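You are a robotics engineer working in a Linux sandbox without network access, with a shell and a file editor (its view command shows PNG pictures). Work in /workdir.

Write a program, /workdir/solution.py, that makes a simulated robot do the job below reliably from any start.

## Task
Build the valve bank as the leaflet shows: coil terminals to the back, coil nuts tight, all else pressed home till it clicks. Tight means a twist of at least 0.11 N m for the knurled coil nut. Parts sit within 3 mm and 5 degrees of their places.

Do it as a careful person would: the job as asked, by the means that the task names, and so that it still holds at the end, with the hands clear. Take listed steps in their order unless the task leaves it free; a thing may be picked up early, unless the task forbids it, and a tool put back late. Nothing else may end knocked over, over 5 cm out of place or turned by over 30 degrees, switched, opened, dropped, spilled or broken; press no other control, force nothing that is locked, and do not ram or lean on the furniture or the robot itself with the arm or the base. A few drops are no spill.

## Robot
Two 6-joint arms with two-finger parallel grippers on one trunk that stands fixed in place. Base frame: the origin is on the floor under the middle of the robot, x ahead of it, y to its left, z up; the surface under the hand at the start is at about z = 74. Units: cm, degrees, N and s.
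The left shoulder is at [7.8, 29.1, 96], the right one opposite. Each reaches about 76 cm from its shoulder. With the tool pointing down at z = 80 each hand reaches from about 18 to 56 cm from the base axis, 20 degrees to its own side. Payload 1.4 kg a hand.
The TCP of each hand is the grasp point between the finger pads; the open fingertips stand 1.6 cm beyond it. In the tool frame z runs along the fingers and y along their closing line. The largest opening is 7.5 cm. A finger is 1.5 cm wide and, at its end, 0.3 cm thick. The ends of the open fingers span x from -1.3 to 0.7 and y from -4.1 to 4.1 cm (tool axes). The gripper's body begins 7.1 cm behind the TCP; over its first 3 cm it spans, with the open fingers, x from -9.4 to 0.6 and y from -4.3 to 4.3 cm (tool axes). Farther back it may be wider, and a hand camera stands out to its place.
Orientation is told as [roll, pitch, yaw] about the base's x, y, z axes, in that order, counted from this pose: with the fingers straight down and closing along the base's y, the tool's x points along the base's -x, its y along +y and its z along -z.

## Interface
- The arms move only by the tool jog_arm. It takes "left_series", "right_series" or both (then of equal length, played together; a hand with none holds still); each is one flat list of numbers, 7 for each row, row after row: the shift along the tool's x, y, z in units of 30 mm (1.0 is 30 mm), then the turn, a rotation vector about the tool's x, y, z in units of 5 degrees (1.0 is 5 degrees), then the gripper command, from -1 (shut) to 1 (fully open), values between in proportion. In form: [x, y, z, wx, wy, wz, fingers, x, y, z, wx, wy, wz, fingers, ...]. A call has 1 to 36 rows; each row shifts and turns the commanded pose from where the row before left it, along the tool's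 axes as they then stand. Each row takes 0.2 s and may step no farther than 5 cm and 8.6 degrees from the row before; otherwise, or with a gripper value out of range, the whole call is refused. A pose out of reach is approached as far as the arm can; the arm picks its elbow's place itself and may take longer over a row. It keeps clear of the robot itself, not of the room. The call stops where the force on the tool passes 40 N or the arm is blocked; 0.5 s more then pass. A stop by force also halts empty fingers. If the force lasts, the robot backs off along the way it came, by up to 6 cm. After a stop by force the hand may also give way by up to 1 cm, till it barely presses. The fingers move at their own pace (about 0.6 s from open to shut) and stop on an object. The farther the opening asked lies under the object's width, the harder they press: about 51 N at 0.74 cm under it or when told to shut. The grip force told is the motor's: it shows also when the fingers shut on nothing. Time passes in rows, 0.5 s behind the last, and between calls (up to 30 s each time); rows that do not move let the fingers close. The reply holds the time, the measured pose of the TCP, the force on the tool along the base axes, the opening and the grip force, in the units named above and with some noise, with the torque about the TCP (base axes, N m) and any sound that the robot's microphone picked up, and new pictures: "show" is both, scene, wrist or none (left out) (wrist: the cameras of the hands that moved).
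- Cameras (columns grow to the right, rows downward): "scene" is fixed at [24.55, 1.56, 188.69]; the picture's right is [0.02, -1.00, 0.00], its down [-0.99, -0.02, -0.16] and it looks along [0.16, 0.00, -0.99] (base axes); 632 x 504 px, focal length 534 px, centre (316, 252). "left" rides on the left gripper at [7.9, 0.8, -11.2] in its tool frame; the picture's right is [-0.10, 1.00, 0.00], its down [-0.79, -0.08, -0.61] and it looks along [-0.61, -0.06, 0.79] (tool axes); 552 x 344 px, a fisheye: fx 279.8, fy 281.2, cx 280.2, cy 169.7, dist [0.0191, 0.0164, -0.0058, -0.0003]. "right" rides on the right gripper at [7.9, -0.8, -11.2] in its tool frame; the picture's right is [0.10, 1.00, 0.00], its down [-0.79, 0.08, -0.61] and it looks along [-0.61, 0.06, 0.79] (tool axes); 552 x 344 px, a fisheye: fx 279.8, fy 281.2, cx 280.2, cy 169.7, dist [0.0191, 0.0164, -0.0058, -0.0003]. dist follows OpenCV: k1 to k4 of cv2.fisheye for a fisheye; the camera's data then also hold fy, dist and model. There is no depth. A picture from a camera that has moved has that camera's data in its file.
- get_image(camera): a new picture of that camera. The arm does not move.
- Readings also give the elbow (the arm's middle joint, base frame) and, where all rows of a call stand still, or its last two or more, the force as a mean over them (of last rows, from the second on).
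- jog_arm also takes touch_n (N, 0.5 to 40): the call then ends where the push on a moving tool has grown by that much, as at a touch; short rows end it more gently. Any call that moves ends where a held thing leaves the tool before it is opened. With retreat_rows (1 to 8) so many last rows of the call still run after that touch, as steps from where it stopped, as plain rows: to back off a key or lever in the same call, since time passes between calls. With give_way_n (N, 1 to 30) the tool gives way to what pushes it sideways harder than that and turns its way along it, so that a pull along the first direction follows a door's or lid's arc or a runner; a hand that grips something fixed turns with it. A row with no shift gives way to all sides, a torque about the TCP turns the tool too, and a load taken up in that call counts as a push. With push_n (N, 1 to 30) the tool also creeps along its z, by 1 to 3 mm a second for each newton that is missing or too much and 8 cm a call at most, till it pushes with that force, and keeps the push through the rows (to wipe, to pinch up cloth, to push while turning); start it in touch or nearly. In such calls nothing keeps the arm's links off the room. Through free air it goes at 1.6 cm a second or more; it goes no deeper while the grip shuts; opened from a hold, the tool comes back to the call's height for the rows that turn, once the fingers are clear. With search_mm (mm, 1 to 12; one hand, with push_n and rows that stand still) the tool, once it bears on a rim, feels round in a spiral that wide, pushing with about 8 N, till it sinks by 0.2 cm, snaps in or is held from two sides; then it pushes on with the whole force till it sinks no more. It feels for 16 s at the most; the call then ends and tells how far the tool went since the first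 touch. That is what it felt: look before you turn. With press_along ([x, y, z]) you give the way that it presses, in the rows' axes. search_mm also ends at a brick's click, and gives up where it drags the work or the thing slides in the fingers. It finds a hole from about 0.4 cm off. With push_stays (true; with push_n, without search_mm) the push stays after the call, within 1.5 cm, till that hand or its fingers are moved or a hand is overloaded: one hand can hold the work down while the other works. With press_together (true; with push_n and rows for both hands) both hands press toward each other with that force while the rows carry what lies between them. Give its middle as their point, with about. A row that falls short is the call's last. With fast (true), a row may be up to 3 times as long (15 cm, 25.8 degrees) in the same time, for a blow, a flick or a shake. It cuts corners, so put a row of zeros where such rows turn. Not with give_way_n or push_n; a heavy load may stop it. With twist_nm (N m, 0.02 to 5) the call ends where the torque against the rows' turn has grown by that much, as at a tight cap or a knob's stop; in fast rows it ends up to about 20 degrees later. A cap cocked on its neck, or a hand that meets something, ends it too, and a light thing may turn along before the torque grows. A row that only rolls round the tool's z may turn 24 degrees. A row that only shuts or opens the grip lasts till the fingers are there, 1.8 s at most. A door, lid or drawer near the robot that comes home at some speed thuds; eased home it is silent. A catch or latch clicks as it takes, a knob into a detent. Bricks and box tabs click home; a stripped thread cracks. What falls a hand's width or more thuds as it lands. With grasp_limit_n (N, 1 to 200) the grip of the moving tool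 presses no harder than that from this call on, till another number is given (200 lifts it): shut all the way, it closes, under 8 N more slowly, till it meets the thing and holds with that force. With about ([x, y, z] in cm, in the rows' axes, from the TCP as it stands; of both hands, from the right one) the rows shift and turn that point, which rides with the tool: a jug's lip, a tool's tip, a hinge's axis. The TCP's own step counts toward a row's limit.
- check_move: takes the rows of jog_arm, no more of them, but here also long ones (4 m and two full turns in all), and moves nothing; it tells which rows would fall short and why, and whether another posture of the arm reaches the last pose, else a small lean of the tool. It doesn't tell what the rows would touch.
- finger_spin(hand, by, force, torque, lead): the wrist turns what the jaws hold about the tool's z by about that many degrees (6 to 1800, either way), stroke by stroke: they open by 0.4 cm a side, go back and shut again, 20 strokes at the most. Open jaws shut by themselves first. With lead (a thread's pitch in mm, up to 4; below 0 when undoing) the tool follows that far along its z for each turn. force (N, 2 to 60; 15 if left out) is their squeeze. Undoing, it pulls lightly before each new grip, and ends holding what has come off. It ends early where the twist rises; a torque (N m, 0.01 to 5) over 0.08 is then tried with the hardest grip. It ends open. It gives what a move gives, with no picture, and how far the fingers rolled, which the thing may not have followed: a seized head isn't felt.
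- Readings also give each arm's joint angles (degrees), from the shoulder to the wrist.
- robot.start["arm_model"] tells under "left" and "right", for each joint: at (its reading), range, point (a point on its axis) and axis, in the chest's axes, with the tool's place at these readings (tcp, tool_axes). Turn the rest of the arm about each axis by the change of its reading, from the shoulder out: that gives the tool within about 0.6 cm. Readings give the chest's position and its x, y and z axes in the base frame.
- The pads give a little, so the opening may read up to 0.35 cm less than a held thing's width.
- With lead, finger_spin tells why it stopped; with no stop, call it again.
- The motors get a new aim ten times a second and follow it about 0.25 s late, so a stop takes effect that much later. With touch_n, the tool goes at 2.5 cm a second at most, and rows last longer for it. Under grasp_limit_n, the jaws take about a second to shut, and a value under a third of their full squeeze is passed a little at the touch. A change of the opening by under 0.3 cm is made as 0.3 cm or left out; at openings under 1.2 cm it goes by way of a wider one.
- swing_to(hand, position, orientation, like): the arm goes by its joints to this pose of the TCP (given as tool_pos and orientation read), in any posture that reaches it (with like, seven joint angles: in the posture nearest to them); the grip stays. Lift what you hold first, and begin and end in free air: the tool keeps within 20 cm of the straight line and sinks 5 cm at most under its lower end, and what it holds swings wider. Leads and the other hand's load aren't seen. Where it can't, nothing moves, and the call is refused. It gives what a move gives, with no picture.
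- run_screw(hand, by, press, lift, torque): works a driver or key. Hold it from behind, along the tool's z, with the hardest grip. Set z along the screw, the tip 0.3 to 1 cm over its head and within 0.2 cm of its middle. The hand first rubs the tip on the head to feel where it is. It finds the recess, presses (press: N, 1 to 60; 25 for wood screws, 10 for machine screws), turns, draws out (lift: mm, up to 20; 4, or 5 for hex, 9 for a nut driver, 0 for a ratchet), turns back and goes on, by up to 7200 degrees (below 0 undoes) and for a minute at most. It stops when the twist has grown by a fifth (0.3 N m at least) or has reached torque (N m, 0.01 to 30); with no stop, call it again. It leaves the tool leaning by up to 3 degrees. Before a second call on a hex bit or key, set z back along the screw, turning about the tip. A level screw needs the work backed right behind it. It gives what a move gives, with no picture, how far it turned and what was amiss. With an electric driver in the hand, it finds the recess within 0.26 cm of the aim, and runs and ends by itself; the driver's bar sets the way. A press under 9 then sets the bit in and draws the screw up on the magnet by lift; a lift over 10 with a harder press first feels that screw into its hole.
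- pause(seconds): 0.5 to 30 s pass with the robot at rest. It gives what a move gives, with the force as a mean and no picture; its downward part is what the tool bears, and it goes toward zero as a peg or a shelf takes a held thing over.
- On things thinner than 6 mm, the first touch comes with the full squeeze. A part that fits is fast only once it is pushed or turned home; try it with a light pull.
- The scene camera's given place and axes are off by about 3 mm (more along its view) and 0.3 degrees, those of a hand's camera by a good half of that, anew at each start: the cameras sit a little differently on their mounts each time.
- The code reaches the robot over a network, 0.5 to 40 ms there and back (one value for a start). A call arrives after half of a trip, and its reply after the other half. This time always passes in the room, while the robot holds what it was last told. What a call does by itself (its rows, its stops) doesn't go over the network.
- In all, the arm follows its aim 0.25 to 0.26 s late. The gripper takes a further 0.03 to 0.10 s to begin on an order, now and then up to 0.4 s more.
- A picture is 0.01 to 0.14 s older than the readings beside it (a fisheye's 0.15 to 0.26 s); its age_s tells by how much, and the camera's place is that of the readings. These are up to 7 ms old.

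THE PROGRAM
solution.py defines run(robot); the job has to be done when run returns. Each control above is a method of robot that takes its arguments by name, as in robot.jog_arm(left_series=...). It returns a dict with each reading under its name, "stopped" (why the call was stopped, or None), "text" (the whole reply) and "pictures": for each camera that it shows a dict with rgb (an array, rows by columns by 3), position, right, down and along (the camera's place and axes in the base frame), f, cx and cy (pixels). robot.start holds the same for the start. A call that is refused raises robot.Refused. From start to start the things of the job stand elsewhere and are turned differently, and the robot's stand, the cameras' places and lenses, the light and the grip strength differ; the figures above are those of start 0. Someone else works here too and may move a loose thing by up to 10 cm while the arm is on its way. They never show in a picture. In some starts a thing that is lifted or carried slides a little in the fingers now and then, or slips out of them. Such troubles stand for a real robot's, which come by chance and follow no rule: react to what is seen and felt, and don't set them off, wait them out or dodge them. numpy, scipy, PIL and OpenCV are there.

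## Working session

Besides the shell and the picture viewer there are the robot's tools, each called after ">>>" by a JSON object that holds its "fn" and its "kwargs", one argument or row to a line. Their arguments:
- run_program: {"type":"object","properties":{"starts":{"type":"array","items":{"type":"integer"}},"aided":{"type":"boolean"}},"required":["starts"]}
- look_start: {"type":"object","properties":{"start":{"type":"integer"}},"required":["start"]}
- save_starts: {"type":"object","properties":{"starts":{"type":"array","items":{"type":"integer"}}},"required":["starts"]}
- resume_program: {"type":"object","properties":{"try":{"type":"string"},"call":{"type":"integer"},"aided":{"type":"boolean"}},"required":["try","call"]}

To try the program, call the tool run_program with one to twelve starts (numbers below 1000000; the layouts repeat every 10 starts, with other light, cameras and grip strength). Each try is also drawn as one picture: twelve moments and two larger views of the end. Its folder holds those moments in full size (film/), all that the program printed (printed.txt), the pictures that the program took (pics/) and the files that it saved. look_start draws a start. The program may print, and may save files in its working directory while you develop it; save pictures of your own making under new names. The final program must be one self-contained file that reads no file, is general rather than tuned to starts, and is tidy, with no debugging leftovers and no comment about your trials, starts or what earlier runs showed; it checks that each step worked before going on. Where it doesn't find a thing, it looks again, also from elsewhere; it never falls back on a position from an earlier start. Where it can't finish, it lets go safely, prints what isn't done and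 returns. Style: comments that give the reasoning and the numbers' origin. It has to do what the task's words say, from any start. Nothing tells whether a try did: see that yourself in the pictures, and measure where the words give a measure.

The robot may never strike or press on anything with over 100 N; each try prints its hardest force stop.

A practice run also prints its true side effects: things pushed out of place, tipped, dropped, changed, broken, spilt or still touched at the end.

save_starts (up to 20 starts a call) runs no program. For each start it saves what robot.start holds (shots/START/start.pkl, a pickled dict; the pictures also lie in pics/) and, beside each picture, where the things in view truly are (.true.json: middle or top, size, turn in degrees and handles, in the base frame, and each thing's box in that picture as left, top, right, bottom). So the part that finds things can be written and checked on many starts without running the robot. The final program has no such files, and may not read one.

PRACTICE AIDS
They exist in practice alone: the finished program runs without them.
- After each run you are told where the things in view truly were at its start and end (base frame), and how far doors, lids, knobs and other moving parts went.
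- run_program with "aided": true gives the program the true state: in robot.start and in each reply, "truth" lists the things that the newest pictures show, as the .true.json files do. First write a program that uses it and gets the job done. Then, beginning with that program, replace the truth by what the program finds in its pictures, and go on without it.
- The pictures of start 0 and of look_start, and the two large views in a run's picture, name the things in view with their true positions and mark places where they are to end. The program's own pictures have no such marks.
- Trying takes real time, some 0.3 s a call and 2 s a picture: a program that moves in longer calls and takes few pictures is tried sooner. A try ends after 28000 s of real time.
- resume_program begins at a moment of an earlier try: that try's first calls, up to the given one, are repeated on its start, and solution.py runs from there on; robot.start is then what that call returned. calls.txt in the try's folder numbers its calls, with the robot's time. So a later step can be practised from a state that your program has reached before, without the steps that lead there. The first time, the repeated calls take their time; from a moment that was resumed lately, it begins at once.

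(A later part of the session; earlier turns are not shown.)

```bash
cd /workdir; cat src/c_see.py src/f_room.py
```

```text
# ---------------------------------------------------------------- pictures

class Picture:
    """A picture and its camera (pinhole or fisheye)."""

    def __init__(self, data, camera=None):
        self.rgb = data["rgb"]
        axes = Rotation.from_matrix(np.column_stack([data["right"], data["down"], data["along"]]))
        self.pose = pose(axes.as_matrix(), data["position"]) if camera is None else camera
        self.focal = np.array([data["f"], data.get("fy", data["f"])])
        self.centre = np.array([data["cx"], data["cy"]]) - 0.5
        self.bend = np.array(data["dist"]) if data.get("model") == "fisheye" else None
        self.blurred = {}

    def stretch(self, angle):
        return 1 + angle ** 2 * np.polyval(self.bend[::-1], angle ** 2)

    def pixels(self, points):
        """Pixels of points in the camera's frame."""
        if self.bend is None:
            return points[..., :2] / points[..., 2:] * self.focal + self.centre
        angle = np.arctan2(norm(points[..., :2]), points[..., 2])[..., None]
        return unit(points[..., :2]) * angle * self.stretch(angle) * self.focal + self.centre

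    def project(self, points):
        return self.pixels(carry(inverse(self.pose), points))

    def rays(self, pixels):
        """Directions of pixels in the camera's frame."""
        flat = (np.asarray(pixels, float) - self.centre) / self.focal
        if self.bend is None:
            return unit(np.concatenate([flat, np.ones_like(flat[..., :1])], axis=-1))
        angle = radius = norm(flat)[..., None]
        for _ in range(4):
            angle = radius / self.stretch(angle)
        return np.concatenate([unit(flat) * np.sin(angle), np.cos(angle)], axis=-1)

    def on_level(self, pixels, z):
        way = self.rays(pixels) @ self.pose[:3, :3].T
        return self.pose[:3, 3] + way * (z - self.pose[2, 3]) / way[..., 2:]

    def smooth(self, sigma):
        if sigma not in self.blurred:
            self.blurred[sigma] = cv2.GaussianBlur(self.rgb.astype(np.float32), (0, 0), sigma)
        return self.blurred[sigma]


def sample(image, pixels):
    """Interpolated values of an image at an array of pixels."""
    flat = pixels.reshape(-1, 2).astype(np.float32)
    grid = np.resize(flat, (len(flat) // 512 + 1, 512, 2))
    out = cv2.remap(image, grid[..., 0], grid[..., 1], cv2.INTER_LINEAR, borderMode=cv2.BORDER_REPLICATE)
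    return out.reshape((-1,) + image.shape[2:])[:len(flat)].reshape(pixels.shape[:-1] + image.shape[2:])



class Edges:
    """The visible edges of some things in a picture: points, pixels, normals and expected changes of colour."""

    def __init__(self, picture, things, others, spacing):
        eye, points, ways = picture.pose[:3, 3], [], []
        for solid, place in things:
            local = carry(inverse(place), eye)
            p, w = solid.outline(local, spacing * norm(solid.points - local).min() / picture.focal[0])
            points.append(carry(place, p))
            ways.append(w @ place[:3, :3].T)
        points, ways, scene = np.vstack(points), np.vstack(ways), things + others
        pixels = picture.project(points)
        keep = ((pixels > 4) & (pixels < np.array(picture.rgb.shape[1::-1]) - 5)).all(axis=1)
        keep[keep] = trace(scene, eye, unit(points[keep] - eye))[0] > norm(points[keep] - eye) - 0.06
        points, pixels = points[keep], pixels[keep]
        normals = unit((picture.project(points + 0.01 * ways[keep]) - pixels)[:, ::-1] * [-1, 1])
        (far_a, a, face_a), (far_b, b, face_b), (_, before, _), (_, beyond, _) = [
            trace(scene, eye, picture.rays(pixels + k * normals) @ picture.pose[:3, :3].T) for k in (-1.3, 1.3, -4, 4)]
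        change = COLOUR[b] - COLOUR[a]
        # Steel mirrors its surroundings and may look lighter or darker than what lies beside it.
        sure = (norm(change) > 0.45) & (((a != PAINT["steel"]) & (b != PAINT["steel"])) | (norm(change) > 1.7))
        crease = (face_a != face_b) | (np.abs(np.minimum(far_a, 999) - np.minimum(far_b, 999)) > 0.5)
        # An edge right beside something nearer, or a faint one beside a bold one, would be taken for that.
        keep = np.abs(np.minimum(far_a, far_b) - norm(points - eye)) < 0.7
        keep &= sure | (((a != b) | crease) & (before == a) & (beyond == b))
        self.points, self.pixels, self.normals = points[keep], pixels[keep], normals[keep]
        self.sure, self.change = sure[keep], unit(change[keep])

    def response(self, steps):
        """How well colour steps (edges by places by RGB) match what each edge should show."""
        return np.where(self.sure[:, None], np.einsum("esc,ec->es", steps, self.change), 0.7 * norm(steps))

    def measure(self, picture, reach):
        """Pixels along each normal to the best matching edge within reach, and its strength from 0 to 1."""
        along = np.arange(-reach - 1, reach + 1.01, 0.5)
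        lines = self.pixels[:, None] + along[:, None] * self.normals[:, None]
        aside = (self.normals[:, ::-1] * [-1, 1])[:, None]
        values = sum(sample(picture.smooth(0.6), lines + k * aside) for k in (-1, 0, 1)) / 3
        r = self.response((values[:, 4:] - values[:, :-4]) / (values.mean(axis=1, keepdims=True) + 25))
        peaks = (r[:, 1:-1] >= r[:, :-2]) & (r[:, 1:-1] > r[:, 2:])
        merit = peaks * np.sqrt(np.maximum(r[:, 1:-1], 0)) * np.exp(-0.75 * (along[3:-3] / reach) ** 2)
        best, edge = merit.argmax(axis=1) + 1, np.arange(len(r))
        before, top, after = r[edge, best - 1], r[edge, best], r[edge, best + 1]
        offsets = along[best + 2] + 0.25 * (before - after) / np.minimum(before - 2 * top + after, -1e-6)
        strength = np.clip((top - 0.04) / 0.25, 0, 1) * (merit.max(axis=1) > 0)
        return np.where(strength > 0, offsets, 0), strength

    def vote(self, picture, reach):
        """As measure, but for the shift and turn of the whole outline that matches best."""
        logs = np.log(picture.smooth(1.5) + 25)
        slopes = [cv2.Sobel(logs, -1, 1, 0) / 8, cv2.Sobel(logs, -1, 0, 1) / 8]
        grid = np.arange(-reach, reach + 0.1, 2.0)
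        shifts = np.stack(np.meshgrid(grid, grid), axis=-1).reshape(-1, 2)
        swirl = (self.pixels - self.pixels.mean(axis=0))[:, ::-1] * [-1, 1]
        best, turns = (-np.inf, None), int(0.07 * norm(swirl).mean() * min(1, reach / 30) / 3)
        for k in range(-turns, turns + 1):
            moves = shifts + (swirl * 3 * k / norm(swirl).mean())[:, None]
            steps = sum(sample(slopes[a], self.pixels[:, None] + moves) * self.normals[:, a, None, None] for a in (0, 1))
            votes = np.clip(self.response(steps), -0.1, 0.12) * np.where(self.sure, 1, 0.5)[:, None]
            score = votes.mean(axis=0) * (1 - 0.15 * (norm(shifts) / reach) ** 2)
            if score.max() > best[0]:
                best = score.max(), moves[:, score.argmax()]
        return (best[1] * self.normals).sum(axis=1), np.ones(len(self.pixels))


def spread(*sigmas, axes=np.eye(3)):
    """Covariance of a pose that is known to so many cm and degrees along the given axes."""
    frame = np.kron(np.eye(2), axes[:3, :3])
    return frame @ np.diag(np.square(sigmas)) @ frame.T


class Fit:
    """Moves a rigid group of things about a centre until its edges match a picture.

    doubt is the covariance of that motion; reach is how many pixels off the first guess may be.
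    Gives the motion, the weight of what was seen, and the share of the edges that matched.
    """

    def __init__(self, picture, things, others, centre, doubt, reach=10, spacing=4, guess=(0, 0, 0)):
        def motion(s):
            return moved(shift(centre), s) @ shift(-centre)

        step, prior, fine = np.r_[guess, 0.0, 0, 0], np.linalg.inv(doubt), [4, 2.5, 2]
        self.motion, self.weight, self.share, self.count = motion(step), np.zeros((6, 6)), 0.0, 0
        for stage, width in enumerate(([reach, 7] if reach > 20 else [reach] if reach > 4 else []) + fine):
            voting = stage == 0 and reach > 4
            edges = Edges(picture, [(s, self.motion @ p) for s, p in things], others, spacing * (1 + voting * reach / 30))
            if len(edges.points) < 10:
                return
            offsets, strength = (edges.vote if voting else edges.measure)(picture, width)
            points, goal = carry(inverse(self.motion), edges.points), edges.pixels + offsets[:, None] * edges.normals
            for k in range(5):
                misses = np.array([((picture.project(carry(motion(step + d), points)) - goal) * edges.normals).sum(axis=1)
                                   for d in np.vstack([np.zeros(6), 1e-3 * np.eye(6)])])
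                miss, slope = misses[0], (misses[1:] - misses[0]).T / 1e-3
                # Neighbouring points err alike, so each counts as if it were good to 1.5 px only.
                trust = strength / 2.25 / (1 + (miss / (99 if voting else max(0.6, width / 2 * 0.7 ** k))) ** 2) ** 2
                self.weight = slope.T @ (slope * trust[:, None])
                damping = np.diag([4, 4, 4, 1, 1, 1.0]) * voting
                step = step - np.linalg.solve(self.weight + prior + damping, slope.T @ (trust * miss) + prior @ step)
            self.motion = motion(step)
        self.step, self.share, self.count = step, np.mean(strength * (np.abs(miss) < 1)), len(miss)
        self.edges, self.matched = edges, strength * (np.abs(miss) < 1) #DEBUG


def lattice(centre, half, pitch):
    """Level grid of points, rows along x, reaching at least half cm each way."""
    steps = np.arange(-int(half / pitch), int(half / pitch) + 1) * pitch
    return np.stack(np.meshgrid(steps, steps, [0.0], indexing="ij"), axis=-1)[:, :, 0] + centre


def tone(logs):
    """Brightness, and two colour differences that shade hardly changes."""
    return logs.mean(axis=-1), np.stack([logs[..., 0] - logs[..., 1], logs[..., 2] - logs[..., 1]], axis=-1)


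class Finder:
    """Finds things that rest on the bench by the colours that a picture shows against the known ones."""

    def __init__(self, picture, known, bench):
        self.picture, self.known, self.bench, self.eye = picture, known, bench, picture.pose[:3, 3]
        # The bare bench serves as the grey card for this picture's exposure and colour cast.
        spots = picture.on_level(lattice([picture.centre[0], picture.centre[1], 0], 310, 10)[..., :2], TABLE).reshape(-1, 3)
        spots = spots[self.in_view(spots) & bench(spots)]
        spots = spots[np.isinf(trace(known, self.eye, unit(spots - self.eye))[0])]
        seen = sample(picture.smooth(1.0), picture.project(spots)) if len(spots) > 20 else [PAINTS["bench"][:3]]
        self.gain = np.float32(PAINTS["bench"][:3] / np.median(seen, axis=0))

    def in_view(self, points):
        pixels = self.picture.project(points)
        return ((pixels > 1) & (pixels < np.array(self.picture.rgb.shape[1::-1]) - 2)).all(axis=-1)

    def evidence(self, points, top, kind):
        """Log odds, for each paint, that a point shows it on a kind of thing rather than what is known to lie there."""
        seen = sample(self.picture.smooth(0.5), self.picture.project(points))
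        light, hue = tone(np.log(seen * self.gain + 25))
        hue *= np.clip((235 - seen.min(axis=-1, keepdims=True)) / 20, 0, 1)          # burnt-out pixels have no hue
        likely = []
        for (*_, gloss), mean_light, mean_hue in zip(PAINTS.values(), *tone(COLOUR)):
            # Shade and sheen wash a colour out, but hardly shift it sideways.
            way, grain = unit(mean_hue + 1e-4), 0.01 + 2.5 / np.exp(mean_light)
            along, across = np.hypot(grain, 0.26 * norm(mean_hue)), np.hypot(grain, 0.08 * norm(mean_hue))
            off = hue - mean_hue * np.clip(1 - 1.4 * (light - mean_light), 0.5, 1.05)[..., None]
            far = ((light - mean_light) / gloss) ** 2 + (off @ way / along) ** 2 + (off @ (way[::-1] * [1, -1]) / across) ** 2
            likely.append((1 + far / 6) ** -4.5 / (gloss * along * across) + 2.0)
        likely, rays = np.array(likely, np.float32), unit(points - self.eye)
        far, paint, _ = [a.reshape(light.shape) for a in trace(self.known, self.eye, rays.reshape(-1, 3))]
        # What is known may be a little off its place, or in shade.
        near = ndimage.maximum_filter(paint == np.arange(len(PAINTS))[:, None, None], (1, 3, 3))
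        likely[0] = behind = np.maximum((likely * near).max(axis=0), 0.1 * likely.max(axis=0) * np.isfinite(far))
        odds = np.clip(np.log(likely / (0.9 * behind + 0.1 * likely[1:].mean(axis=0))), -3, 4)
        # A nut hardly differs from the bench but for its hole, which is darker than all of the ring round it.
        pitch = norm(points[0, 1] - points[0, 0])
        ring = np.abs(norm(lattice(0, 0.7 + pitch, pitch)) - 0.68) < pitch / 2
        dip = np.clip(ndimage.minimum_filter(light, footprint=ring) - light - 0.05, 0, 0.5)
        odds[PAINT["hole"]] += 30 * dip * ~near[[PAINT["hole"], PAINT["black"], PAINT["grey"]]].any(axis=0)
        if kind is NUT_KIND:
            # On its edge it mirrors the bench's own colour, but is patchy where the bench is smooth.
            even = cv2.medianBlur(np.uint8(np.clip(100 * light - 320, 0, 255)), 2 * int(2 / pitch) + 1) / 100 + 3.2
            patchy = ndimage.gaussian_filter(np.abs(light - even) * (odds[PAINT["steel"]] > -2), 0.15 / pitch)
            bare = ~ndimage.maximum_filter(np.isfinite(far), 2 * int(0.6 / pitch) + 1)
            odds[PAINT["steel"]] += 25 * np.clip(patchy - 0.025, 0, 0.1) * bare
        hidden = np.isfinite(far) & (self.eye[2] + np.minimum(far, 999) * rays[..., 2] > top) | near[PAINT["paper"]]
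        foot = self.eye + rays * ((TABLE - self.eye[2]) / rays[..., 2:])
        return odds * (self.in_view(points) & ~hidden & self.bench(foot))

    def search(self, kind, around, reach, rests=None, yaws=None, level=TABLE):
        """The best pose within reach of a spot, with its score (log odds times cm²) and that score per cm²."""
        solid, best = kind.solid, (-np.inf, 0.0, None)
        pitch = min(solid.radius ** 0.7 / 7.5, 0.5)
        for k in range(len(kind.rests)) if rests is None else rests:
            rest = kind.rests[k]
            height = carry(rest, solid.points)[:, 2].max()
            centre = np.array([around[0], around[1], level + height / 2])
            tries = np.arange(0, 360, 7.5 if solid.radius > 2.5 else 15) if yaws is None else yaws
            poses = shift(around[0], around[1], level) @ spin(EZ, np.array(tries[:1] if kind.round and abs(rest[2, 2]) > 0.99 else tries, float)) @ rest
            tips = carry(poses, solid.points[::7]) - self.eye
            half = min(np.abs(self.eye + tips * (centre[2] - self.eye[2]) / tips[..., 2:] - centre).max() + 3 * pitch, 3 * solid.radius)
            rays = unit(lattice(centre, half, pitch) - self.eye)
            size, back = len(rays), inverse(poses)
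            far, paints, _ = solid.cast(np.repeat(carry(back, self.eye[None])[:, 0], size ** 2, axis=0),
                                        (rays.reshape(-1, 3) @ poses[:, :3, :3]).reshape(-1, 3))
            inside, paints = np.isfinite(far).reshape(-1, size, size), paints.reshape(-1, size, size)
            paints = np.where(inside, paints, np.where(ndimage.maximum_filter(inside, (1, 5, 5)), 0, -1))
            used = np.unique(paints[paints >= 0])
            odds = self.evidence(lattice(centre, half + reach, pitch), level + 0.8 * height, kind)[used]
            shape, count = (fft.next_fast_len(odds.shape[1]),) * 2, odds.shape[1] - size + 1
            masks = (paints[:, None] == used[:, None, None]).astype(np.float32)
            # Small features (a hole, a label, a tube) tell the most, so they count more than their area.
            masks *= np.where(used > 0, np.clip(inside.sum() / masks.sum(axis=(0, 2, 3)) / 3, 1, 2.5), 1)[:, None, None]
            scores = fft.irfft2((fft.rfft2(odds.astype(np.float32), shape) * fft.rfft2(masks, shape).conj()).sum(axis=1), shape)
            # An uncommon way of lying has to match clearly better than a common one.
            scores = scores[:, :count, :count] * pitch ** 2 * (1 if k < kind.usual else 0.7)
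            yaw, i, j = np.unravel_index(scores.argmax(), scores.shape)
            if scores.max() > best[0]:
                offset = (np.array([i, j]) - (count - 1) / 2) * pitch
                best = scores.max(), scores.max() / max(inside[yaw].sum() * pitch ** 2, 1), shift(*offset, 0) @ poses[yaw]
        return best

    def two_faced(self, kind, place):
        """Whether a lying part looks the same either way round from here.

        A nut always does; a stopper does if seen along its axis, when its stem hides behind the cap or mirrors it.
        """
        end_on = abs(place[:3, 2] @ unit(self.eye - place[:3, 3])) > 0.65
        return abs(place[2, 2]) < 0.1 and (kind is NUT_KIND or kind is STOPPER and end_on)

    def identify(self, thing, reach, level):
        """The pose of a part near where it was (or None), and how sure that is.

        Colours tell where it is, but the outline which way up it lies. Sureness is the colours' match times
        the share of the outline that shows: up to 0.4 for a glint or a shadow, and mostly over 1 for a part.
        """
        kind = thing.kind
        found = [self.search(kind, thing.middle, reach, [k], level=level) for k in range(len(kind.rests))]
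        best, top = (-1.0, None, 0.0), max(score for score, _, _ in found)
        for score, match, place in sorted(found, key=lambda f: -f[0]):
            if match > 0.2 and score > 0.5 * top:
                if self.two_faced(kind, place) and place[:3, 2] @ thing.pose[:3, 2] < 0:
                    place = place @ OVER[kind]
                slack = spread(0.3, 0.3, 0.4, 1, 1, 8)
                fit = Fit(self.picture, [(kind.solid, place)], self.known, carry(place, kind.solid.middle), slack, 7, 2.5)
                as_before = kind.rest_of(place) == kind.rest_of(thing.pose)
                merit = fit.share * fit.count / (fit.count + 20) + 0.4 * score / top + 0.07 * as_before
                log('      rest',kind.rest_of(place),score,match,fit.share,fit.count) #DEBUG
                best = (merit, place, match * fit.share) if merit > best[0] else best
        return best[1:]

    def seeds(self, kind, paint, centre, reach):
        """The spots of about a kind's size that are richest in a paint, best first."""
        points = lattice([centre[0], centre[1], TABLE + (3.6 if kind is GAUGE else 1.2)], reach, 0.3)      # its dial stands high
        odds = np.maximum(self.evidence(points, TABLE + 9, kind)[PAINT[paint]], 0)
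        # Taking off the wider surroundings keeps patches of glare from ranking high.
        rich = np.subtract(*[ndimage.gaussian_filter(odds, kind.solid.radius * k) for k in (1.2, 4)])
        peaks = np.argwhere((rich == ndimage.maximum_filter(rich, 5)) & (rich > 0.05))
        return [points[i, j] for i, j in sorted(peaks, key=lambda p: -rich[tuple(p)])]

# ---------------------------------------------------------------- the bench
CELL, CORNER, CELLS = 0.2, np.array([-10.0, -110.0]), (550, 1000)      # the height map's grid
# What a part may lie on: the bench, the manifold's foot, the rack, the deck, the plate and a valve.
LEVELS = TABLE + np.array([0, 0.6, 2.0, DECK, DECK + 1.8, DECK + BODY])


def cells(points):
    index = np.clip((points[..., :2] - CORNER) / CELL + 0.5, 0, np.array(CELLS) - 1).astype(int)
    return index[..., 0], index[..., 1]


def height_map(things):
    """The top of the bench and of these things, cell by cell."""
    out = np.full(CELLS, TABLE, np.float32)
    for thing in things:
        rim = cells(carry(thing.pose, thing.kind.solid.points))
        i, j = np.mgrid[rim[0].min():rim[0].max() + 1, rim[1].min():rim[1].max() + 1].reshape(2, -1)
        eyes = np.column_stack([CORNER[0] + i * CELL, CORNER[1] + j * CELL, np.full(len(i), 150.0)])
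        drop = thing.kind.solid.cast(carry(inverse(thing.pose), eyes), np.tile(-thing.pose[2, :3], (len(i), 1)))[0]
        out[i, j] = np.maximum(out[i, j], 150 - drop)
    return out


def widened(heights, margin):
    size = 2 * int(round(margin / CELL)) + 1
    return cv2.dilate(heights, cv2.getStructuringElement(cv2.MORPH_ELLIPSE, (size, size)))


class Thing:
    """Something on the bench, with its best known pose."""

    def __init__(self, kind, place, faint=False):
        self.kind, self.pose, self.faint = kind, place, faint
        self.vague = kind is STOPPER            # whether a close look has yet to show where its stem points

    @property
    def middle(self):
        return carry(self.pose, self.kind.solid.middle)


def shapes(things):
    return [(thing.kind.solid, thing.pose) for thing in things]


class Bench:
    """What lies where. The manifold, as the scene camera first shows it, fixes the frame for both arms."""

    def __init__(self, picture, arms):
        # The bench is 80 by 120 cm, with the manifold near its middle and square to it.
        finder = Finder(picture, arms, lambda p: (np.abs(p[..., 0] - 54) < 36) & (np.abs(p[..., 1] + 8) < 50))
        _, match, place = finder.search(MANIFOLD, (50, -8), 20, yaws=np.arange(-15, 16, 3))
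        for _ in range(2):
            fit = Fit(picture, [(MANIFOLD.solid, place)], arms, place[:3, 3], spread(1, 1, 0.01, 0.01, 0.01, 3), reach=8)
            place = fit.motion @ place
        if match < 1 or fit.share < 0.5:
            raise Snag("the manifold is not in sight")
        self.manifold, self.centre = Thing(MANIFOLD, place), place[:3, 3] + [4, 0, 0]
        self.fixed, self.built, self.loose = [self.manifold], [], []
        self.finder, self.arms, self.floor = finder, arms, height_map(self.fixed)
        self.mirages = []           # parts that a close look did not bear out
        self.failed = []            # tool poses at which a grip or a drag went wrong

    def covers(self, points):
        """Whether points lie over the bench, short of the 83 cm that no fingertip gets beyond."""
        return (18 < points[..., 0]) & (points[..., 0] < 83) & (np.abs(points[..., 1] - self.manifold.pose[1, 3]) < 59)

    def things(self, *but):
        return [thing for thing in self.fixed + self.built + self.loose if thing not in but]

    def at_hand(self, kind):
        return [thing for thing in self.loose if thing.kind is kind]

    def is_new(self, thing, chances=1):
        """Whether no such part is known here, nor has been looked for in vain so often."""
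        known, missed = [sum(t.kind is thing.kind and norm(t.middle - thing.middle) < 1.7 for t in things)
                         for things in (self.things(), self.mirages)]
        return not known and missed < chances

    def shunned(self, tools):
        """A price for tool poses like those that went wrong before."""
        return sum(4.0 * (norm(tools[:, :3, 3] - tool[:3, 3]) < 3) * (norm(turn_of(inverse(tool) @ tools)) < 25) for tool in self.failed)

    def free_spots(self, thing, count):
        """Well spread spots near the robot, and well inside the bench, where a part can be set down with the most room."""
        free = ndimage.distance_transform_edt(height_map(self.things(thing)) < TABLE + 0.1) * CELL - thing.kind.solid.radius
        across = np.arange(-45, 46.0) + self.manifold.pose[1, 3]
        spots = np.stack(np.meshgrid(np.arange(28, 45.0), across, [TABLE]), axis=-1).reshape(-1, 3)
        room, out = free[cells(spots)], []
        merit = np.where(room > 0.8, np.minimum(room, 5) - np.abs(spots - [36, 0, 0]) @ [0.05, 0.03, 0], -np.inf)
        while len(out) < count and merit.max() > -np.inf:
            out.append(spots[merit.argmax()])
            merit[norm(spots - out[-1]) < 7] = -np.inf
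        return np.array(out)

    def search(self, finder, kind, seed, reach):
        """As Finder.search, on the bench and on whatever else along the line of sight to a seed could bear a part."""
        found, ray = [], finder.eye - seed
        for level in LEVELS[:1 if kind is RACK else None]:
            spot = seed + ray * (level - TABLE) / ray[2]
            if level == TABLE or (np.abs(self.floor[cells(lattice(spot, 1.5, 0.75))] - level) < 0.15).any():
                score, match, place = finder.search(kind, spot, reach, level=level)
                borne = kind is RACK or abs(self.floor[cells(carry(place, kind.solid.middle))] - level) < 0.2
                found.append((score * (1 if borne else 0.6), match, place))
        return max(found, key=lambda f: f[0])

    def candidates(self, kind, count):
        """What the last survey's picture shows that is most like so many things of a kind: match and thing, best first."""
        finder, found = self.finder, []
        finder.known = shapes(self.things()) + self.arms
        for spot in finder.seeds(kind, kind.paint, self.centre, 60)[:5 * count + 2] if count > 0 else []:
            # A seed's height is known to 0.7 cm, which counts the more, the lower the camera looks.
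            ray = spot - finder.eye
            found.append(self.search(finder, kind, spot, 1 + kind.solid.radius / 3 - 0.7 * norm(ray[:2]) / ray[2]))
        # True parts mostly match by over 2; seen from less than 35 degrees above the bench, anything may.
        return [(match, Thing(kind, place, faint=match < 2 or unit(finder.eye - place[:3, 3])[2] < 0.57))
                for _, match, place in sorted(found, key=lambda f: -f[0])]

    def settled(self, thing):
        """The thing, moved to where its outline shows in the last survey's picture."""
        slack = spread(0.3, 0.3, 0.01, 0.01, 0.01, 4)
        thing.pose = Fit(self.finder.picture, shapes([thing]), self.finder.known, thing.middle, slack, 4, 1.5).motion @ thing.pose
        return thing

    def seek(self, wanted, before=()):
        """Finds what is missing of the wanted kinds: clear matches first, then parts that were seen before, then faint ones."""
        for least, kind in itertools.product((1.25, 0.35), filter(wanted.count, PARTS)):
            # The bank's shaded channels and glints mimic parts with a match of up to 1.5.
            found = [thing for match, thing in self.candidates(kind, wanted.count(kind) - len(self.at_hand(kind)))
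                     if match > (least if self.floor[cells(thing.middle)] == TABLE else 1.7)]
            for thing in [t for t in found if not t.faint] + [t for t in before if t.kind is kind] + found:
                if len(self.at_hand(kind)) < wanted.count(kind) and self.is_new(thing):
                    log('   found',kind.name,thing.middle,'kept' if thing in before else 'faint' if thing.faint else 'clear',kind.rest_of(thing.pose)) #DEBUG
                    self.loose.append(thing if thing in before else self.settled(thing))

    def survey(self, picture, arms, wanted):
        """Finds the leaflet, the rack and the wanted kinds anew."""
        self.finder, self.arms = Finder(picture, shapes([self.manifold] + self.built) + arms, self.covers), arms
        leaflet = self.finder.search(LEAFLET, self.centre + [25, 0, 0], 16, yaws=np.arange(-12, 13, 3))[2]
        before, self.loose = self.loose, []
        self.fixed = [self.manifold, Thing(LEAFLET, leaflet), Thing(PLATFORM, np.eye(4))]
        self.fixed += [self.settled(rack) for match, rack in self.candidates(RACK, 1)[:1] if match > 0.35]
        self.floor = height_map([t for t in self.fixed + self.built if t.kind in (MANIFOLD, RACK, PLATE, *VALVES)])
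        self.seek(wanted, before)

    def suspects(self, kind):
        """Spots where the last survey shows something like a part: a list for the open bench, and one for the rest."""
        paint = "steel" if kind is NUT_KIND else kind.paint             # a nut on its edge shows no hole
        self.finder.known = shapes(self.things()) + self.arms
        spots = self.finder.seeds(kind, paint, self.centre, 60)
        taken = widened(height_map(self.things()), 0.8) > TABLE
        return [[spot for spot in spots if taken[cells(spot)] == near][:6] for near in (False, True)]
```

```bash
cd /workdir; sed -n 1,330p src/h_hand.py
```

```text
# ---------------------------------------------------------------- the hands
LOOSE = spread(0.3, 0.3, 0.02, 0.2, 0.2, 6)             # how far a part at rest may be from where it is thought
SEATED = spread(0.05, 0.05, 0.04, 1.0, 0.5, 0.7)
EXACT = spread(0.01, 0.01, 0.01, 0.03, 0.03, 0.03)
FINGERTIP = np.array([0.2, 0, 1.6])
PITCH = 0.125                                           # cm that a nut sinks in a turn, as the pictures show


def resting(kind, place, level):
    """The pose at rest on this level that is nearest to a measured one."""
    down = -place[2, :3]
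    if kind.round:
        place = place @ spin(EZ, np.degrees(np.arctan2(down[1], down[0])))
    rest = kind.rests[kind.rest_of(place)]
    twist = place[:3, :3] @ rest[:3, :3].T
    yaw = np.degrees(np.arctan2(twist[1, 0] - twist[0, 1], twist[0, 0] + twist[1, 1]))
    return shift(*carry(place, kind.solid.middle)[:2], level) @ spin(EZ, yaw) @ rest


def tip_poses(spot, roll=0):
    """Tool poses, by lean and ROUND yaw, whose fingertips reach down to a spot."""
    tools = spin(EZ, ROUND) @ DOWN @ spin(EY, -np.arange(-20.0, 61 if roll else 51, 5))[:, None] @ spin(EZ, roll) @ shift(-FINGERTIP)
    tools[..., :3, 3] += spot - np.multiply.outer(lowest_tip(tools), EZ)
    return tools


class Hand(Arm):
    """An arm that knows the bench and what it holds."""

    def __init__(self, robot, side):
        super().__init__(robot, side)
        self.bench, self.thing, self.calibrated = None, None, False
        self.held, self.pinch, self.clarity = None, None, 0.0       # the part's pose and gripped point in the tool

    def own_shapes(self):
        """What of the hand and its load can hide things from its camera."""
        load = [(self.thing.kind.solid, self.tool @ self.held)] if self.thing else []
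        return [(finger_shape(self.width), self.tool), (RAIL, self.tool)] + load

    def check_load(self):
        if self.thing and self.width < 0.3:
            self.bench.loose.remove(self.thing)
            self.thing = None
            raise Snag("the part slipped out of the fingers")

    def prices(self, space, tools, width, gap_):
        """Space.price for any array of tool poses."""
        flat = tools.reshape(-1, 4, 4)
        return space.price(self, flat, np.full(len(flat), width), np.full(len(flat), gap_)).reshape(tools.shape[:-2])

    # -- going about

    def route(self, goal, opening, margin):
        """Joint postures up from here, and over and down to a goal posture, as low over the bench as is safe."""
        things = self.bench.things(self.thing) if self.bench else []
        # Whatever someone else may have moved is no higher than a standing valve.
        heights = np.maximum(widened(height_map(things), margin + 0.4) + margin, TABLE + TIP + 0.5)
        points = np.vstack([HAND_BODY, *finger_points(np.eye(4), np.array([self.width, opening or self.width]), 0.0)]
                           + ([carry(self.held, self.thing.kind.solid.points[::5]) + [0, 0, 1]] if self.thing else []))

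        def above(q):
            tool = self.true_pose(q)
            ups = shift(np.outer(np.arange(0, 0.99 - min(headroom(heights, carry(tool, points)), 0)), EZ)) @ tool
            column = self.joints_for(ups)[1:]
            return np.vstack([q, column[np.cumprod(self.room(column) > -2).astype(bool)]])

        up, down = above(self.q), above(goal)[::-1]
        over = np.linspace(up[-1], down[0], int(np.abs(down[0] - up[-1]).max() / 4) + 2)
        # Where the straight way in the joints is too low, the shoulder lifts the whole arm over it.
        lifts = np.arange(0, 70, 1.5)
        low = headroom(heights, carry(self.true_pose(over[:, None] - lifts[:, None] * np.eye(6)[1]), points)) < -0.3
        need = (low * (lifts + 1.5)).max(axis=1)
        over[:, 1] -= np.minimum(np.maximum.accumulate(need), np.maximum.accumulate(need[::-1])[::-1])
        return np.vstack([up[2::2], over[:1]]), np.vstack([over[1:], down[1::2], goal])

    def travel(self, goal, opening=None, margin=1.6):
        """Goes to a tool pose or posture. Friction alone can trip the force stop, so a stop is tried again."""
        goal = goal if goal.ndim == 1 else self.joints_for(goal)
        if self.room(goal) < -5:
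            raise Snag("out of reach")
        for tries in range(3):
            up, onward = self.route(goal, opening, margin + tries)
            self.follow(up, 2.0 / (1 + tries))
            if not self.halted:
                self.follow(onward, 3.5 / (1 + tries), grip=None if opening is None else opening / 3.75 - 1)
            self.check_load()
            if not self.halted:
                return
        raise Snag("the arm was stopped on its way")

    def hover(self, tool, height, opening, margin=1.6):
        """Goes so high above a tool pose, or as much higher as the opened fingers need to be clear of everything."""
        points = finger_points(shift(0, 0, height) @ tool, np.array([opening]), 0.0)[0]
        short = -headroom(widened(height_map(self.bench.things()), margin / 2) + margin / 3, points)
        self.travel(self.raised(tool, height + max(short, 0)), opening, margin)

    def rise(self, height):
        self.follow(self.line(self.raised(self.true_pose(self.q), height)), 1.5 if height > 0 else 0.8, rest=2 * (height < 0))

    def park(self):
        goal = PARK * [self.outward, 1, 1, 1, 1, 1]
        if np.abs(self.q - goal).max() > 6:
            self.travel(goal, margin=3.0)

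    def view(self, centre, height, yaw, lean):
        """A picture of a spot from above, turned by yaw from the way that the arm reaches out."""
        facing = np.degrees(np.arctan2(*(centre - self.base)[1::-1]))
        # For a far spot the hand first leans more, up to 35 degrees, and then stays back.
        steps = np.arange(40.0)
        tools = shift(centre + height * EZ) @ spin(EZ, facing + yaw) @ shift(-8, 0, 0) @ DOWN @ spin(EY, -np.minimum(lean + 4 * steps, 35))
        tools = shift(np.outer(np.maximum(steps - 6, 0), unit((self.base - centre) * [1, 1, 0]))) @ tools
        postures = self.joints_for(tools)
        self.hover(tools[np.argmax((self.room(postures) > 8) & (postures[:, 2] > 45))], 0.0, 7.5, 3.0)
        return self.look()

    def calibrate(self):
        """Looks at its own fingers and at the manifold from three sides, which fixes most of the arm's unknowns."""
        for height, yaw, lean in ((14, 0, 10), (12, 45, 25), (12, -45, 20)):
            picture = self.view(self.bench.manifold.pose[:3, 3] + [0, 8 * self.outward, 0], height, yaw, lean)
            self.observe(picture, self.own_shapes()[:1], self.own_shapes()[1:], self.tool[:3, 3], 9 * EXACT, carried=True)
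            self.calibrated |= self.see_bank(picture)
        if not self.calibrated:
            raise Snag("the hand camera does not find the manifold")

    # -- looking

    def others(self, *but):
        return shapes(self.bench.things(self.thing, *but)) + self.own_shapes()

    def see_bank(self, picture):
        manifold = self.bench.manifold
        # The fit turns about the piece of the manifold that is nearest to the hand.
        centre = carry(manifold.pose, [0, np.clip(carry(inverse(manifold.pose), self.tool[:3, 3])[1], -15, 15), DECK])
        return self.observe(picture, shapes([manifold]), self.others(manifold), centre, EXACT, least=0.45) is not None

    def see_seat(self, picture, step):
        """The motion from where a step's seat should be to where the picture shows it, or None."""
        seen, hosts = self.see_bank(picture), [host.thing for host in step.hosts]
        fit = hosts and self.observe(picture, shapes(hosts), self.others(*hosts), hosts[0].pose[:3, 3], SEATED)
        return fit.motion if fit else np.eye(4) if seen else None

    def see_fitted(self, picture, step):
        """How far a part lies off its seat (cm and degrees), or None if it is not there."""
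        motion = self.see_seat(picture, step)
        if motion is None:
            return None
        # An empty seat mimics up to 0.42 of a nut's or a stopper's outline, and 0.35 of another small part's.
        least = 0.55 if step.kind.bold else 0.46 if step.kind in (NUT_KIND, STOPPER) else 0.38
        best = least + 0.08 * (not step.thing) + 0.05 * step.empty, None
        for high in np.arange(0, min(step.depth, 1.3) + 0.1, 0.4):
            place = motion @ shift(0, 0, high) @ step.seat
            fit = Fit(picture, [(step.kind.solid, place)], self.others(step.thing), place[:3, 3], spread(0.07, 0.07, 0.2, 2, 2, 3), 4, 2)
            if fit.share > best[0] and fit.count > 20:
                best = fit.share, gap(motion @ step.seat if step.hosts else step.seat, fit.motion @ place)
                log('      fitted',step.name,high,fit.share,fit.count,best[1]); self.fits.append(fit) #DEBUG
        return best[1]

    def see_tilt(self, picture, step, things):
        """Degrees by which a valve and the things on it lean; 0 if they do not show clearly."""
        self.see_bank(picture)
        best = 0.5, 0.0
        for tilt in step.seat @ spin(EX, np.array([0.0, 3, -3])) @ inverse(step.seat):
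            group = [(solid, tilt @ place) for solid, place in shapes(things)]
            fit = Fit(picture, group, self.others(*things), step.seat[:3, 3], spread(0.05, 0.05, 0.05, 2, 0.5, 0.7), 4, 3)
            best = max(best, (fit.share, norm(turn_of(fit.motion @ tilt)[:2])))
        say('    tilt',step.name,best[0],best[1],[x[1:] for x in truths(self.reply,things[0].middle,1.5) if 'bank valve' in x[0]]) #DEBUG
        return best[1]

    def see_twist(self, picture, coil, motion):
        """Degrees by which a coil stands turned on its tube; 0 if it does not show clearly."""
        place = motion @ coil.seat
        fit = Fit(picture, [(coil.kind.solid, place)], self.others(coil.thing), place[:3, 3], spread(0.08, 0.08, 0.05, 1, 1, 3), 4, 2)
        return gap(coil.seat, fit.motion @ place)[5] * (fit.share > 0.5)

    def see_loose(self, picture, thing, reach, strict=False):
        """Finds a part anew within reach of where it was; tells whether it is there."""
        kind, others = thing.kind, self.others(thing)
        # Seen from low down, colours may mislead; then the outline is sought where the part was.
        level, starts = underside(kind, thing.pose), [(thing.pose, np.zeros(3), 0.45 if reach else 0.33)]
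        finder = Finder(picture, others, self.bench.covers)
        place, sureness = finder.identify(thing, reach, level) if reach else (None, 0)
        if strict and sureness < 0.45:
            return False
        if place is not None:
            if kind is STOPPER:
                thing.vague = finder.two_faced(kind, place) and (thing.vague or place[:3, 2] @ thing.pose[:3, 2] < 0.7)
            guess, least = (carry(place, kind.solid.middle) - thing.middle) * [1, 1, 0], 0.38 if sureness < 1 else 0.3
            log('      find',kind.name,guess,np.argmax(-kind.downs@place[2,:3])) #DEBUG
            # A part that lies about where it was thought serves as a landmark for the arm.
            starts.insert(0, (shift(-guess) @ place, guess, least) if norm(guess) < 1.2 else (place, guess * 1e-6, least))
        for place, guess, least in starts:
            fit = self.observe(picture, [(kind.solid, place)], others, carry(place, kind.solid.middle), LOOSE, guess, least=least)
            if fit is not None:
                thing.pose = resting(kind, fit.motion @ place, level)
                return True
        return False

    def sight(self, picture, thing, strict=False):
        """As see_loose within 2 cm, with the manifold as a landmark if it is near."""
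        if norm(thing.middle - self.bench.manifold.middle) < 25:
            self.see_bank(picture)
        return self.see_loose(picture, thing, 2.0, strict)

    def end_on(self):
        """Whether the camera looks along the axis of a round part in the fingers, to within 25 degrees."""
        return self.thing.kind.round and abs(self.held[:3, 2] @ unit(self.pinch - self.mount[:3, 3])) > 0.9

    def see_held(self, picture, slack, slides=(0.0, 0.6, 1.2, 1.8, -0.5), may_swing=True):
        """Measures how the part lies in the fingers, also if it has slid or swung; slack is in the bench's axes."""
        self.check_load()
        kind, place, centre = self.thing.kind, self.tool @ self.held, carry(self.tool, self.pinch)
        others, closing = self.others()[:-1], self.tool[:3, 1]
        # Seen end on, a round part shows only its place; a fit would pass off any error in that as a swing.
        may_swing &= not self.end_on()
        # The pads leave it free only to slide along them and to turn about the closing line.
        pads = np.linalg.inv(spread(9, 0.04, 9, 0.5, 20 if may_swing else 0.8, 0.5 if self.width > 1 else 5, axes=self.tool))
        if kind is STOPPER and self.end_on():
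            # A slide of 6 mm changes its cap by half a pixel only, which the shading mimics.
            slides, pads = slides[:1], pads + np.linalg.inv(spread(9, 9, 0.05, 99, 99, 99, axes=place))
        down, best = unit(np.cross(closing, np.cross(closing, EZ))), (0.0, None, 0.0)
        # As a rule some 0.8 of a valve's or the plate's outline shows, but only 0.55 of a small or shiny part's.
        least = 0.5 if kind.bold else 0.3
        for swing, slide in itertools.product((0, 12, -12, 25, -25) if may_swing else (0,), slides):
            start = pose(turn(swing * closing), centre + slide * down) @ shift(-centre) @ place
            doubt = slack + (spread(0.15, 0.15, 0.3, 4, 4, 4) if swing or slide else 0)
            fit = Fit(picture, [(kind.solid, start)], others, centre, np.linalg.inv(np.linalg.inv(doubt) + pads), 8, 2)
            # A change has to match clearly better than no change.
            merit = fit.share * fit.count / (fit.count + 20) - 0.08 * bool(swing or slide) - 0.005 * abs(swing)
            if merit > best[0]:
                best = merit, fit.motion @ start, fit.share
                log('      held',swing,slide,round(fit.share,2),fit.count,gap(place,best[1])); self.fits.append(fit) #DEBUG
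            if best[2] > max(0.78 * self.clarity, least):
                break
        if best[2] > least:
            self.held, self.clarity = inverse(self.tool) @ best[1], max(best[2], 0.5)
        return best[2] > least

    def see_collar(self, picture):
        """Tells whether a nut's collar, which has to face down, is on the side that was thought; it shows best in the fingers."""
        fits = [Fit(picture, [(NUT_KIND.solid, self.tool @ held)], self.others()[:-1], carry(self.tool, self.pinch),
                    spread(0.15, 0.04, 0.2, 0.5, 3, 0.5, axes=self.tool), 8, 2) for held in (self.held, self.held @ OVER[NUT_KIND])]
        log('      collar',fits[0].share,fits[1].share) #DEBUG
        return fits[1].share < max(fits[0].share + 0.05, 0.4)

    # -- picking up and setting down

    def grasp(self, thing, tool, point, width, gap_):
        """From above the part: goes down round a point of it, looks once more, shuts, and measures the hold.

        Tells whether it holds the part as planned.
        """
        level, offset = underside(thing.kind, thing.pose), inverse(thing.pose) @ tool
        pinch, before = carry(inverse(tool), point), thing.middle
        self.open(width + 2 * gap_)
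        self.follow(self.line(self.raised(tool, 3.0)), 2.0)
        if not self.see_loose(self.look(), thing, 0):
            raise Snag("the part is not where it was")
        goal = shift(thing.middle - before) @ tool
        self.poise(self.raised(goal, 3.0), pinch, 0, 0.6, 0.3 * gap_ + 0.05, 3)
        self.rise(goal[2, 3] + 0.5 - self.tool[2, 3])
        # Where the fingertips come close to the bench, they go on till they touch it, which tells the height best.
        air = finger_points(goal, np.array([width]), gap_, False)[..., 2].min() - level
        touched = air < 0.3
        self.poise(goal, pinch, *((0.5, 0.45) if touched else (0, 0.2)), 0.14, 3)
        if touched:
            self.lower(self.tool[2, 3] - goal[2, 3] + air + 0.8, pinch)
            self.relax()
        low = finger_points(self.tool, np.array([self.width]), 0.0, False)[..., 2].min()
        log('      touch',touched,air,low-level) #DEBUG
        miss = gap(goal, self.tool)
        if miss[2] > 0.6 or norm(miss[:2]) > 0.7:
            log('    landed',miss) #DEBUG
            raise Snag("a finger has landed on something")
        self.shut()
        log('    grasp',thing.kind.name,'width',self.width,width,self.reply[self.side+'_finger_force'],gap(self.tool,goal)) #DEBUG
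        # The pads give 0.15 cm at most; the next size of any part is a fifth more or less.
        if not width - 0.3 < self.width < 1.15 * width:
            self.open(max(self.width, width) + 2 * gap_)
            raise Snag("the fingers missed the part")
        held = inverse(shift(0, 0, level - low if touched and low - level < 0.5 else 0) @ self.tool) @ thing.pose
        # Shutting squares the part to the pads and centres it between them.
        centre, closing = carry(held @ inverse(thing.pose), point + thing.middle - before), (held @ offset)[:3, 1]
        self.thing, self.pinch, self.clarity = thing, centre * [1, 0, 1], 0.5
        self.held = pose(turn(np.degrees(np.cross(closing, EY))), self.pinch) @ shift(-centre) @ held
        picture = self.look()
        # The known height tells the distance along a steep line of sight; a level one tells the height better itself.
        height = (0.04 if touched else 0.15) + 0.3 * (1 + unit(point - picture.pose[:3, 3])[2]) ** 2
        self.see_held(picture, spread(0.3, 0.3, height, 1.5, 1.5, 5), (0.0, 0.35, -0.35), not thing.kind.round)
        if thing.kind is NUT_KIND and not self.see_collar(picture):
            thing.pose = resting(NUT_KIND, self.tool @ self.held @ OVER[NUT_KIND], level)
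            self.let_go(gap_)
        return self.thing is not None

    def let_go(self, gap_):
        self.relax()
        self.open(self.width + 0.1 + 2 * gap_)
        self.thing = None

    def set_down(self, place, tool, gap_):
        """Puts the part on a place, with the hand about at this tool pose."""
        thing = self.thing
        if thing.kind.round:
            roll = inverse(place) @ tool @ self.held
            place = place @ spin(EZ, np.degrees(np.arctan2(roll[1, 0] - roll[0, 1], roll[0, 0] + roll[1, 1])))
        self.travel(self.raised(place @ inverse(self.held), 2.5))
        self.see_held(self.look(), spread(0.08, 0.08, 0.3, 3, 3, 3))
        goal = place @ inverse(self.held)
        if headroom(height_map(self.bench.things(thing)), carry(goal, HAND_BODY)) < 0.1:
            raise Snag("the part has swung in the fingers")
        self.poise(goal, self.pinch, 0.8, 0.6, 0.4, 4)
        self.lower(self.tool[2, 3] - goal[2, 3] + 1.0, self.pinch)
        self.check_load()
        thing.pose = resting(thing.kind, self.tool @ self.held, TABLE)
        self.let_go(gap_)

    def put_away(self):
        """Sets the part down at a free spot, however it lies in the fingers."""
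        kind, others = self.thing.kind, self.bench.things(self.thing)
        rests = np.vstack([alike(kind, rest) for rest in kind.rests])
        spots = shift(self.bench.free_spots(self.thing, 6))
        places = spots[:, None, None] @ spin(EZ, ROUND)[:, None] @ rests
        tools = places @ inverse(self.held)
        # Fingertips that stand out below the part leave it a little way to fall.
        fall = np.maximum(TABLE + 0.1 + np.abs(tools[..., 2, 1]) * (self.width / 2 + 1) - lowest_tip(tools), 0)
        tools[..., 2, 3] += fall
        prices = self.prices(Space(others, TABLE), tools, self.width, 0.7) + 10 * fall + 20 * np.abs(tools[..., 2, 1])
        prices += 8 * (np.arange(len(rests)) >= len(rests) * kind.usual / len(kind.rests))
        best = np.unravel_index(prices.argmin(), prices.shape)
```

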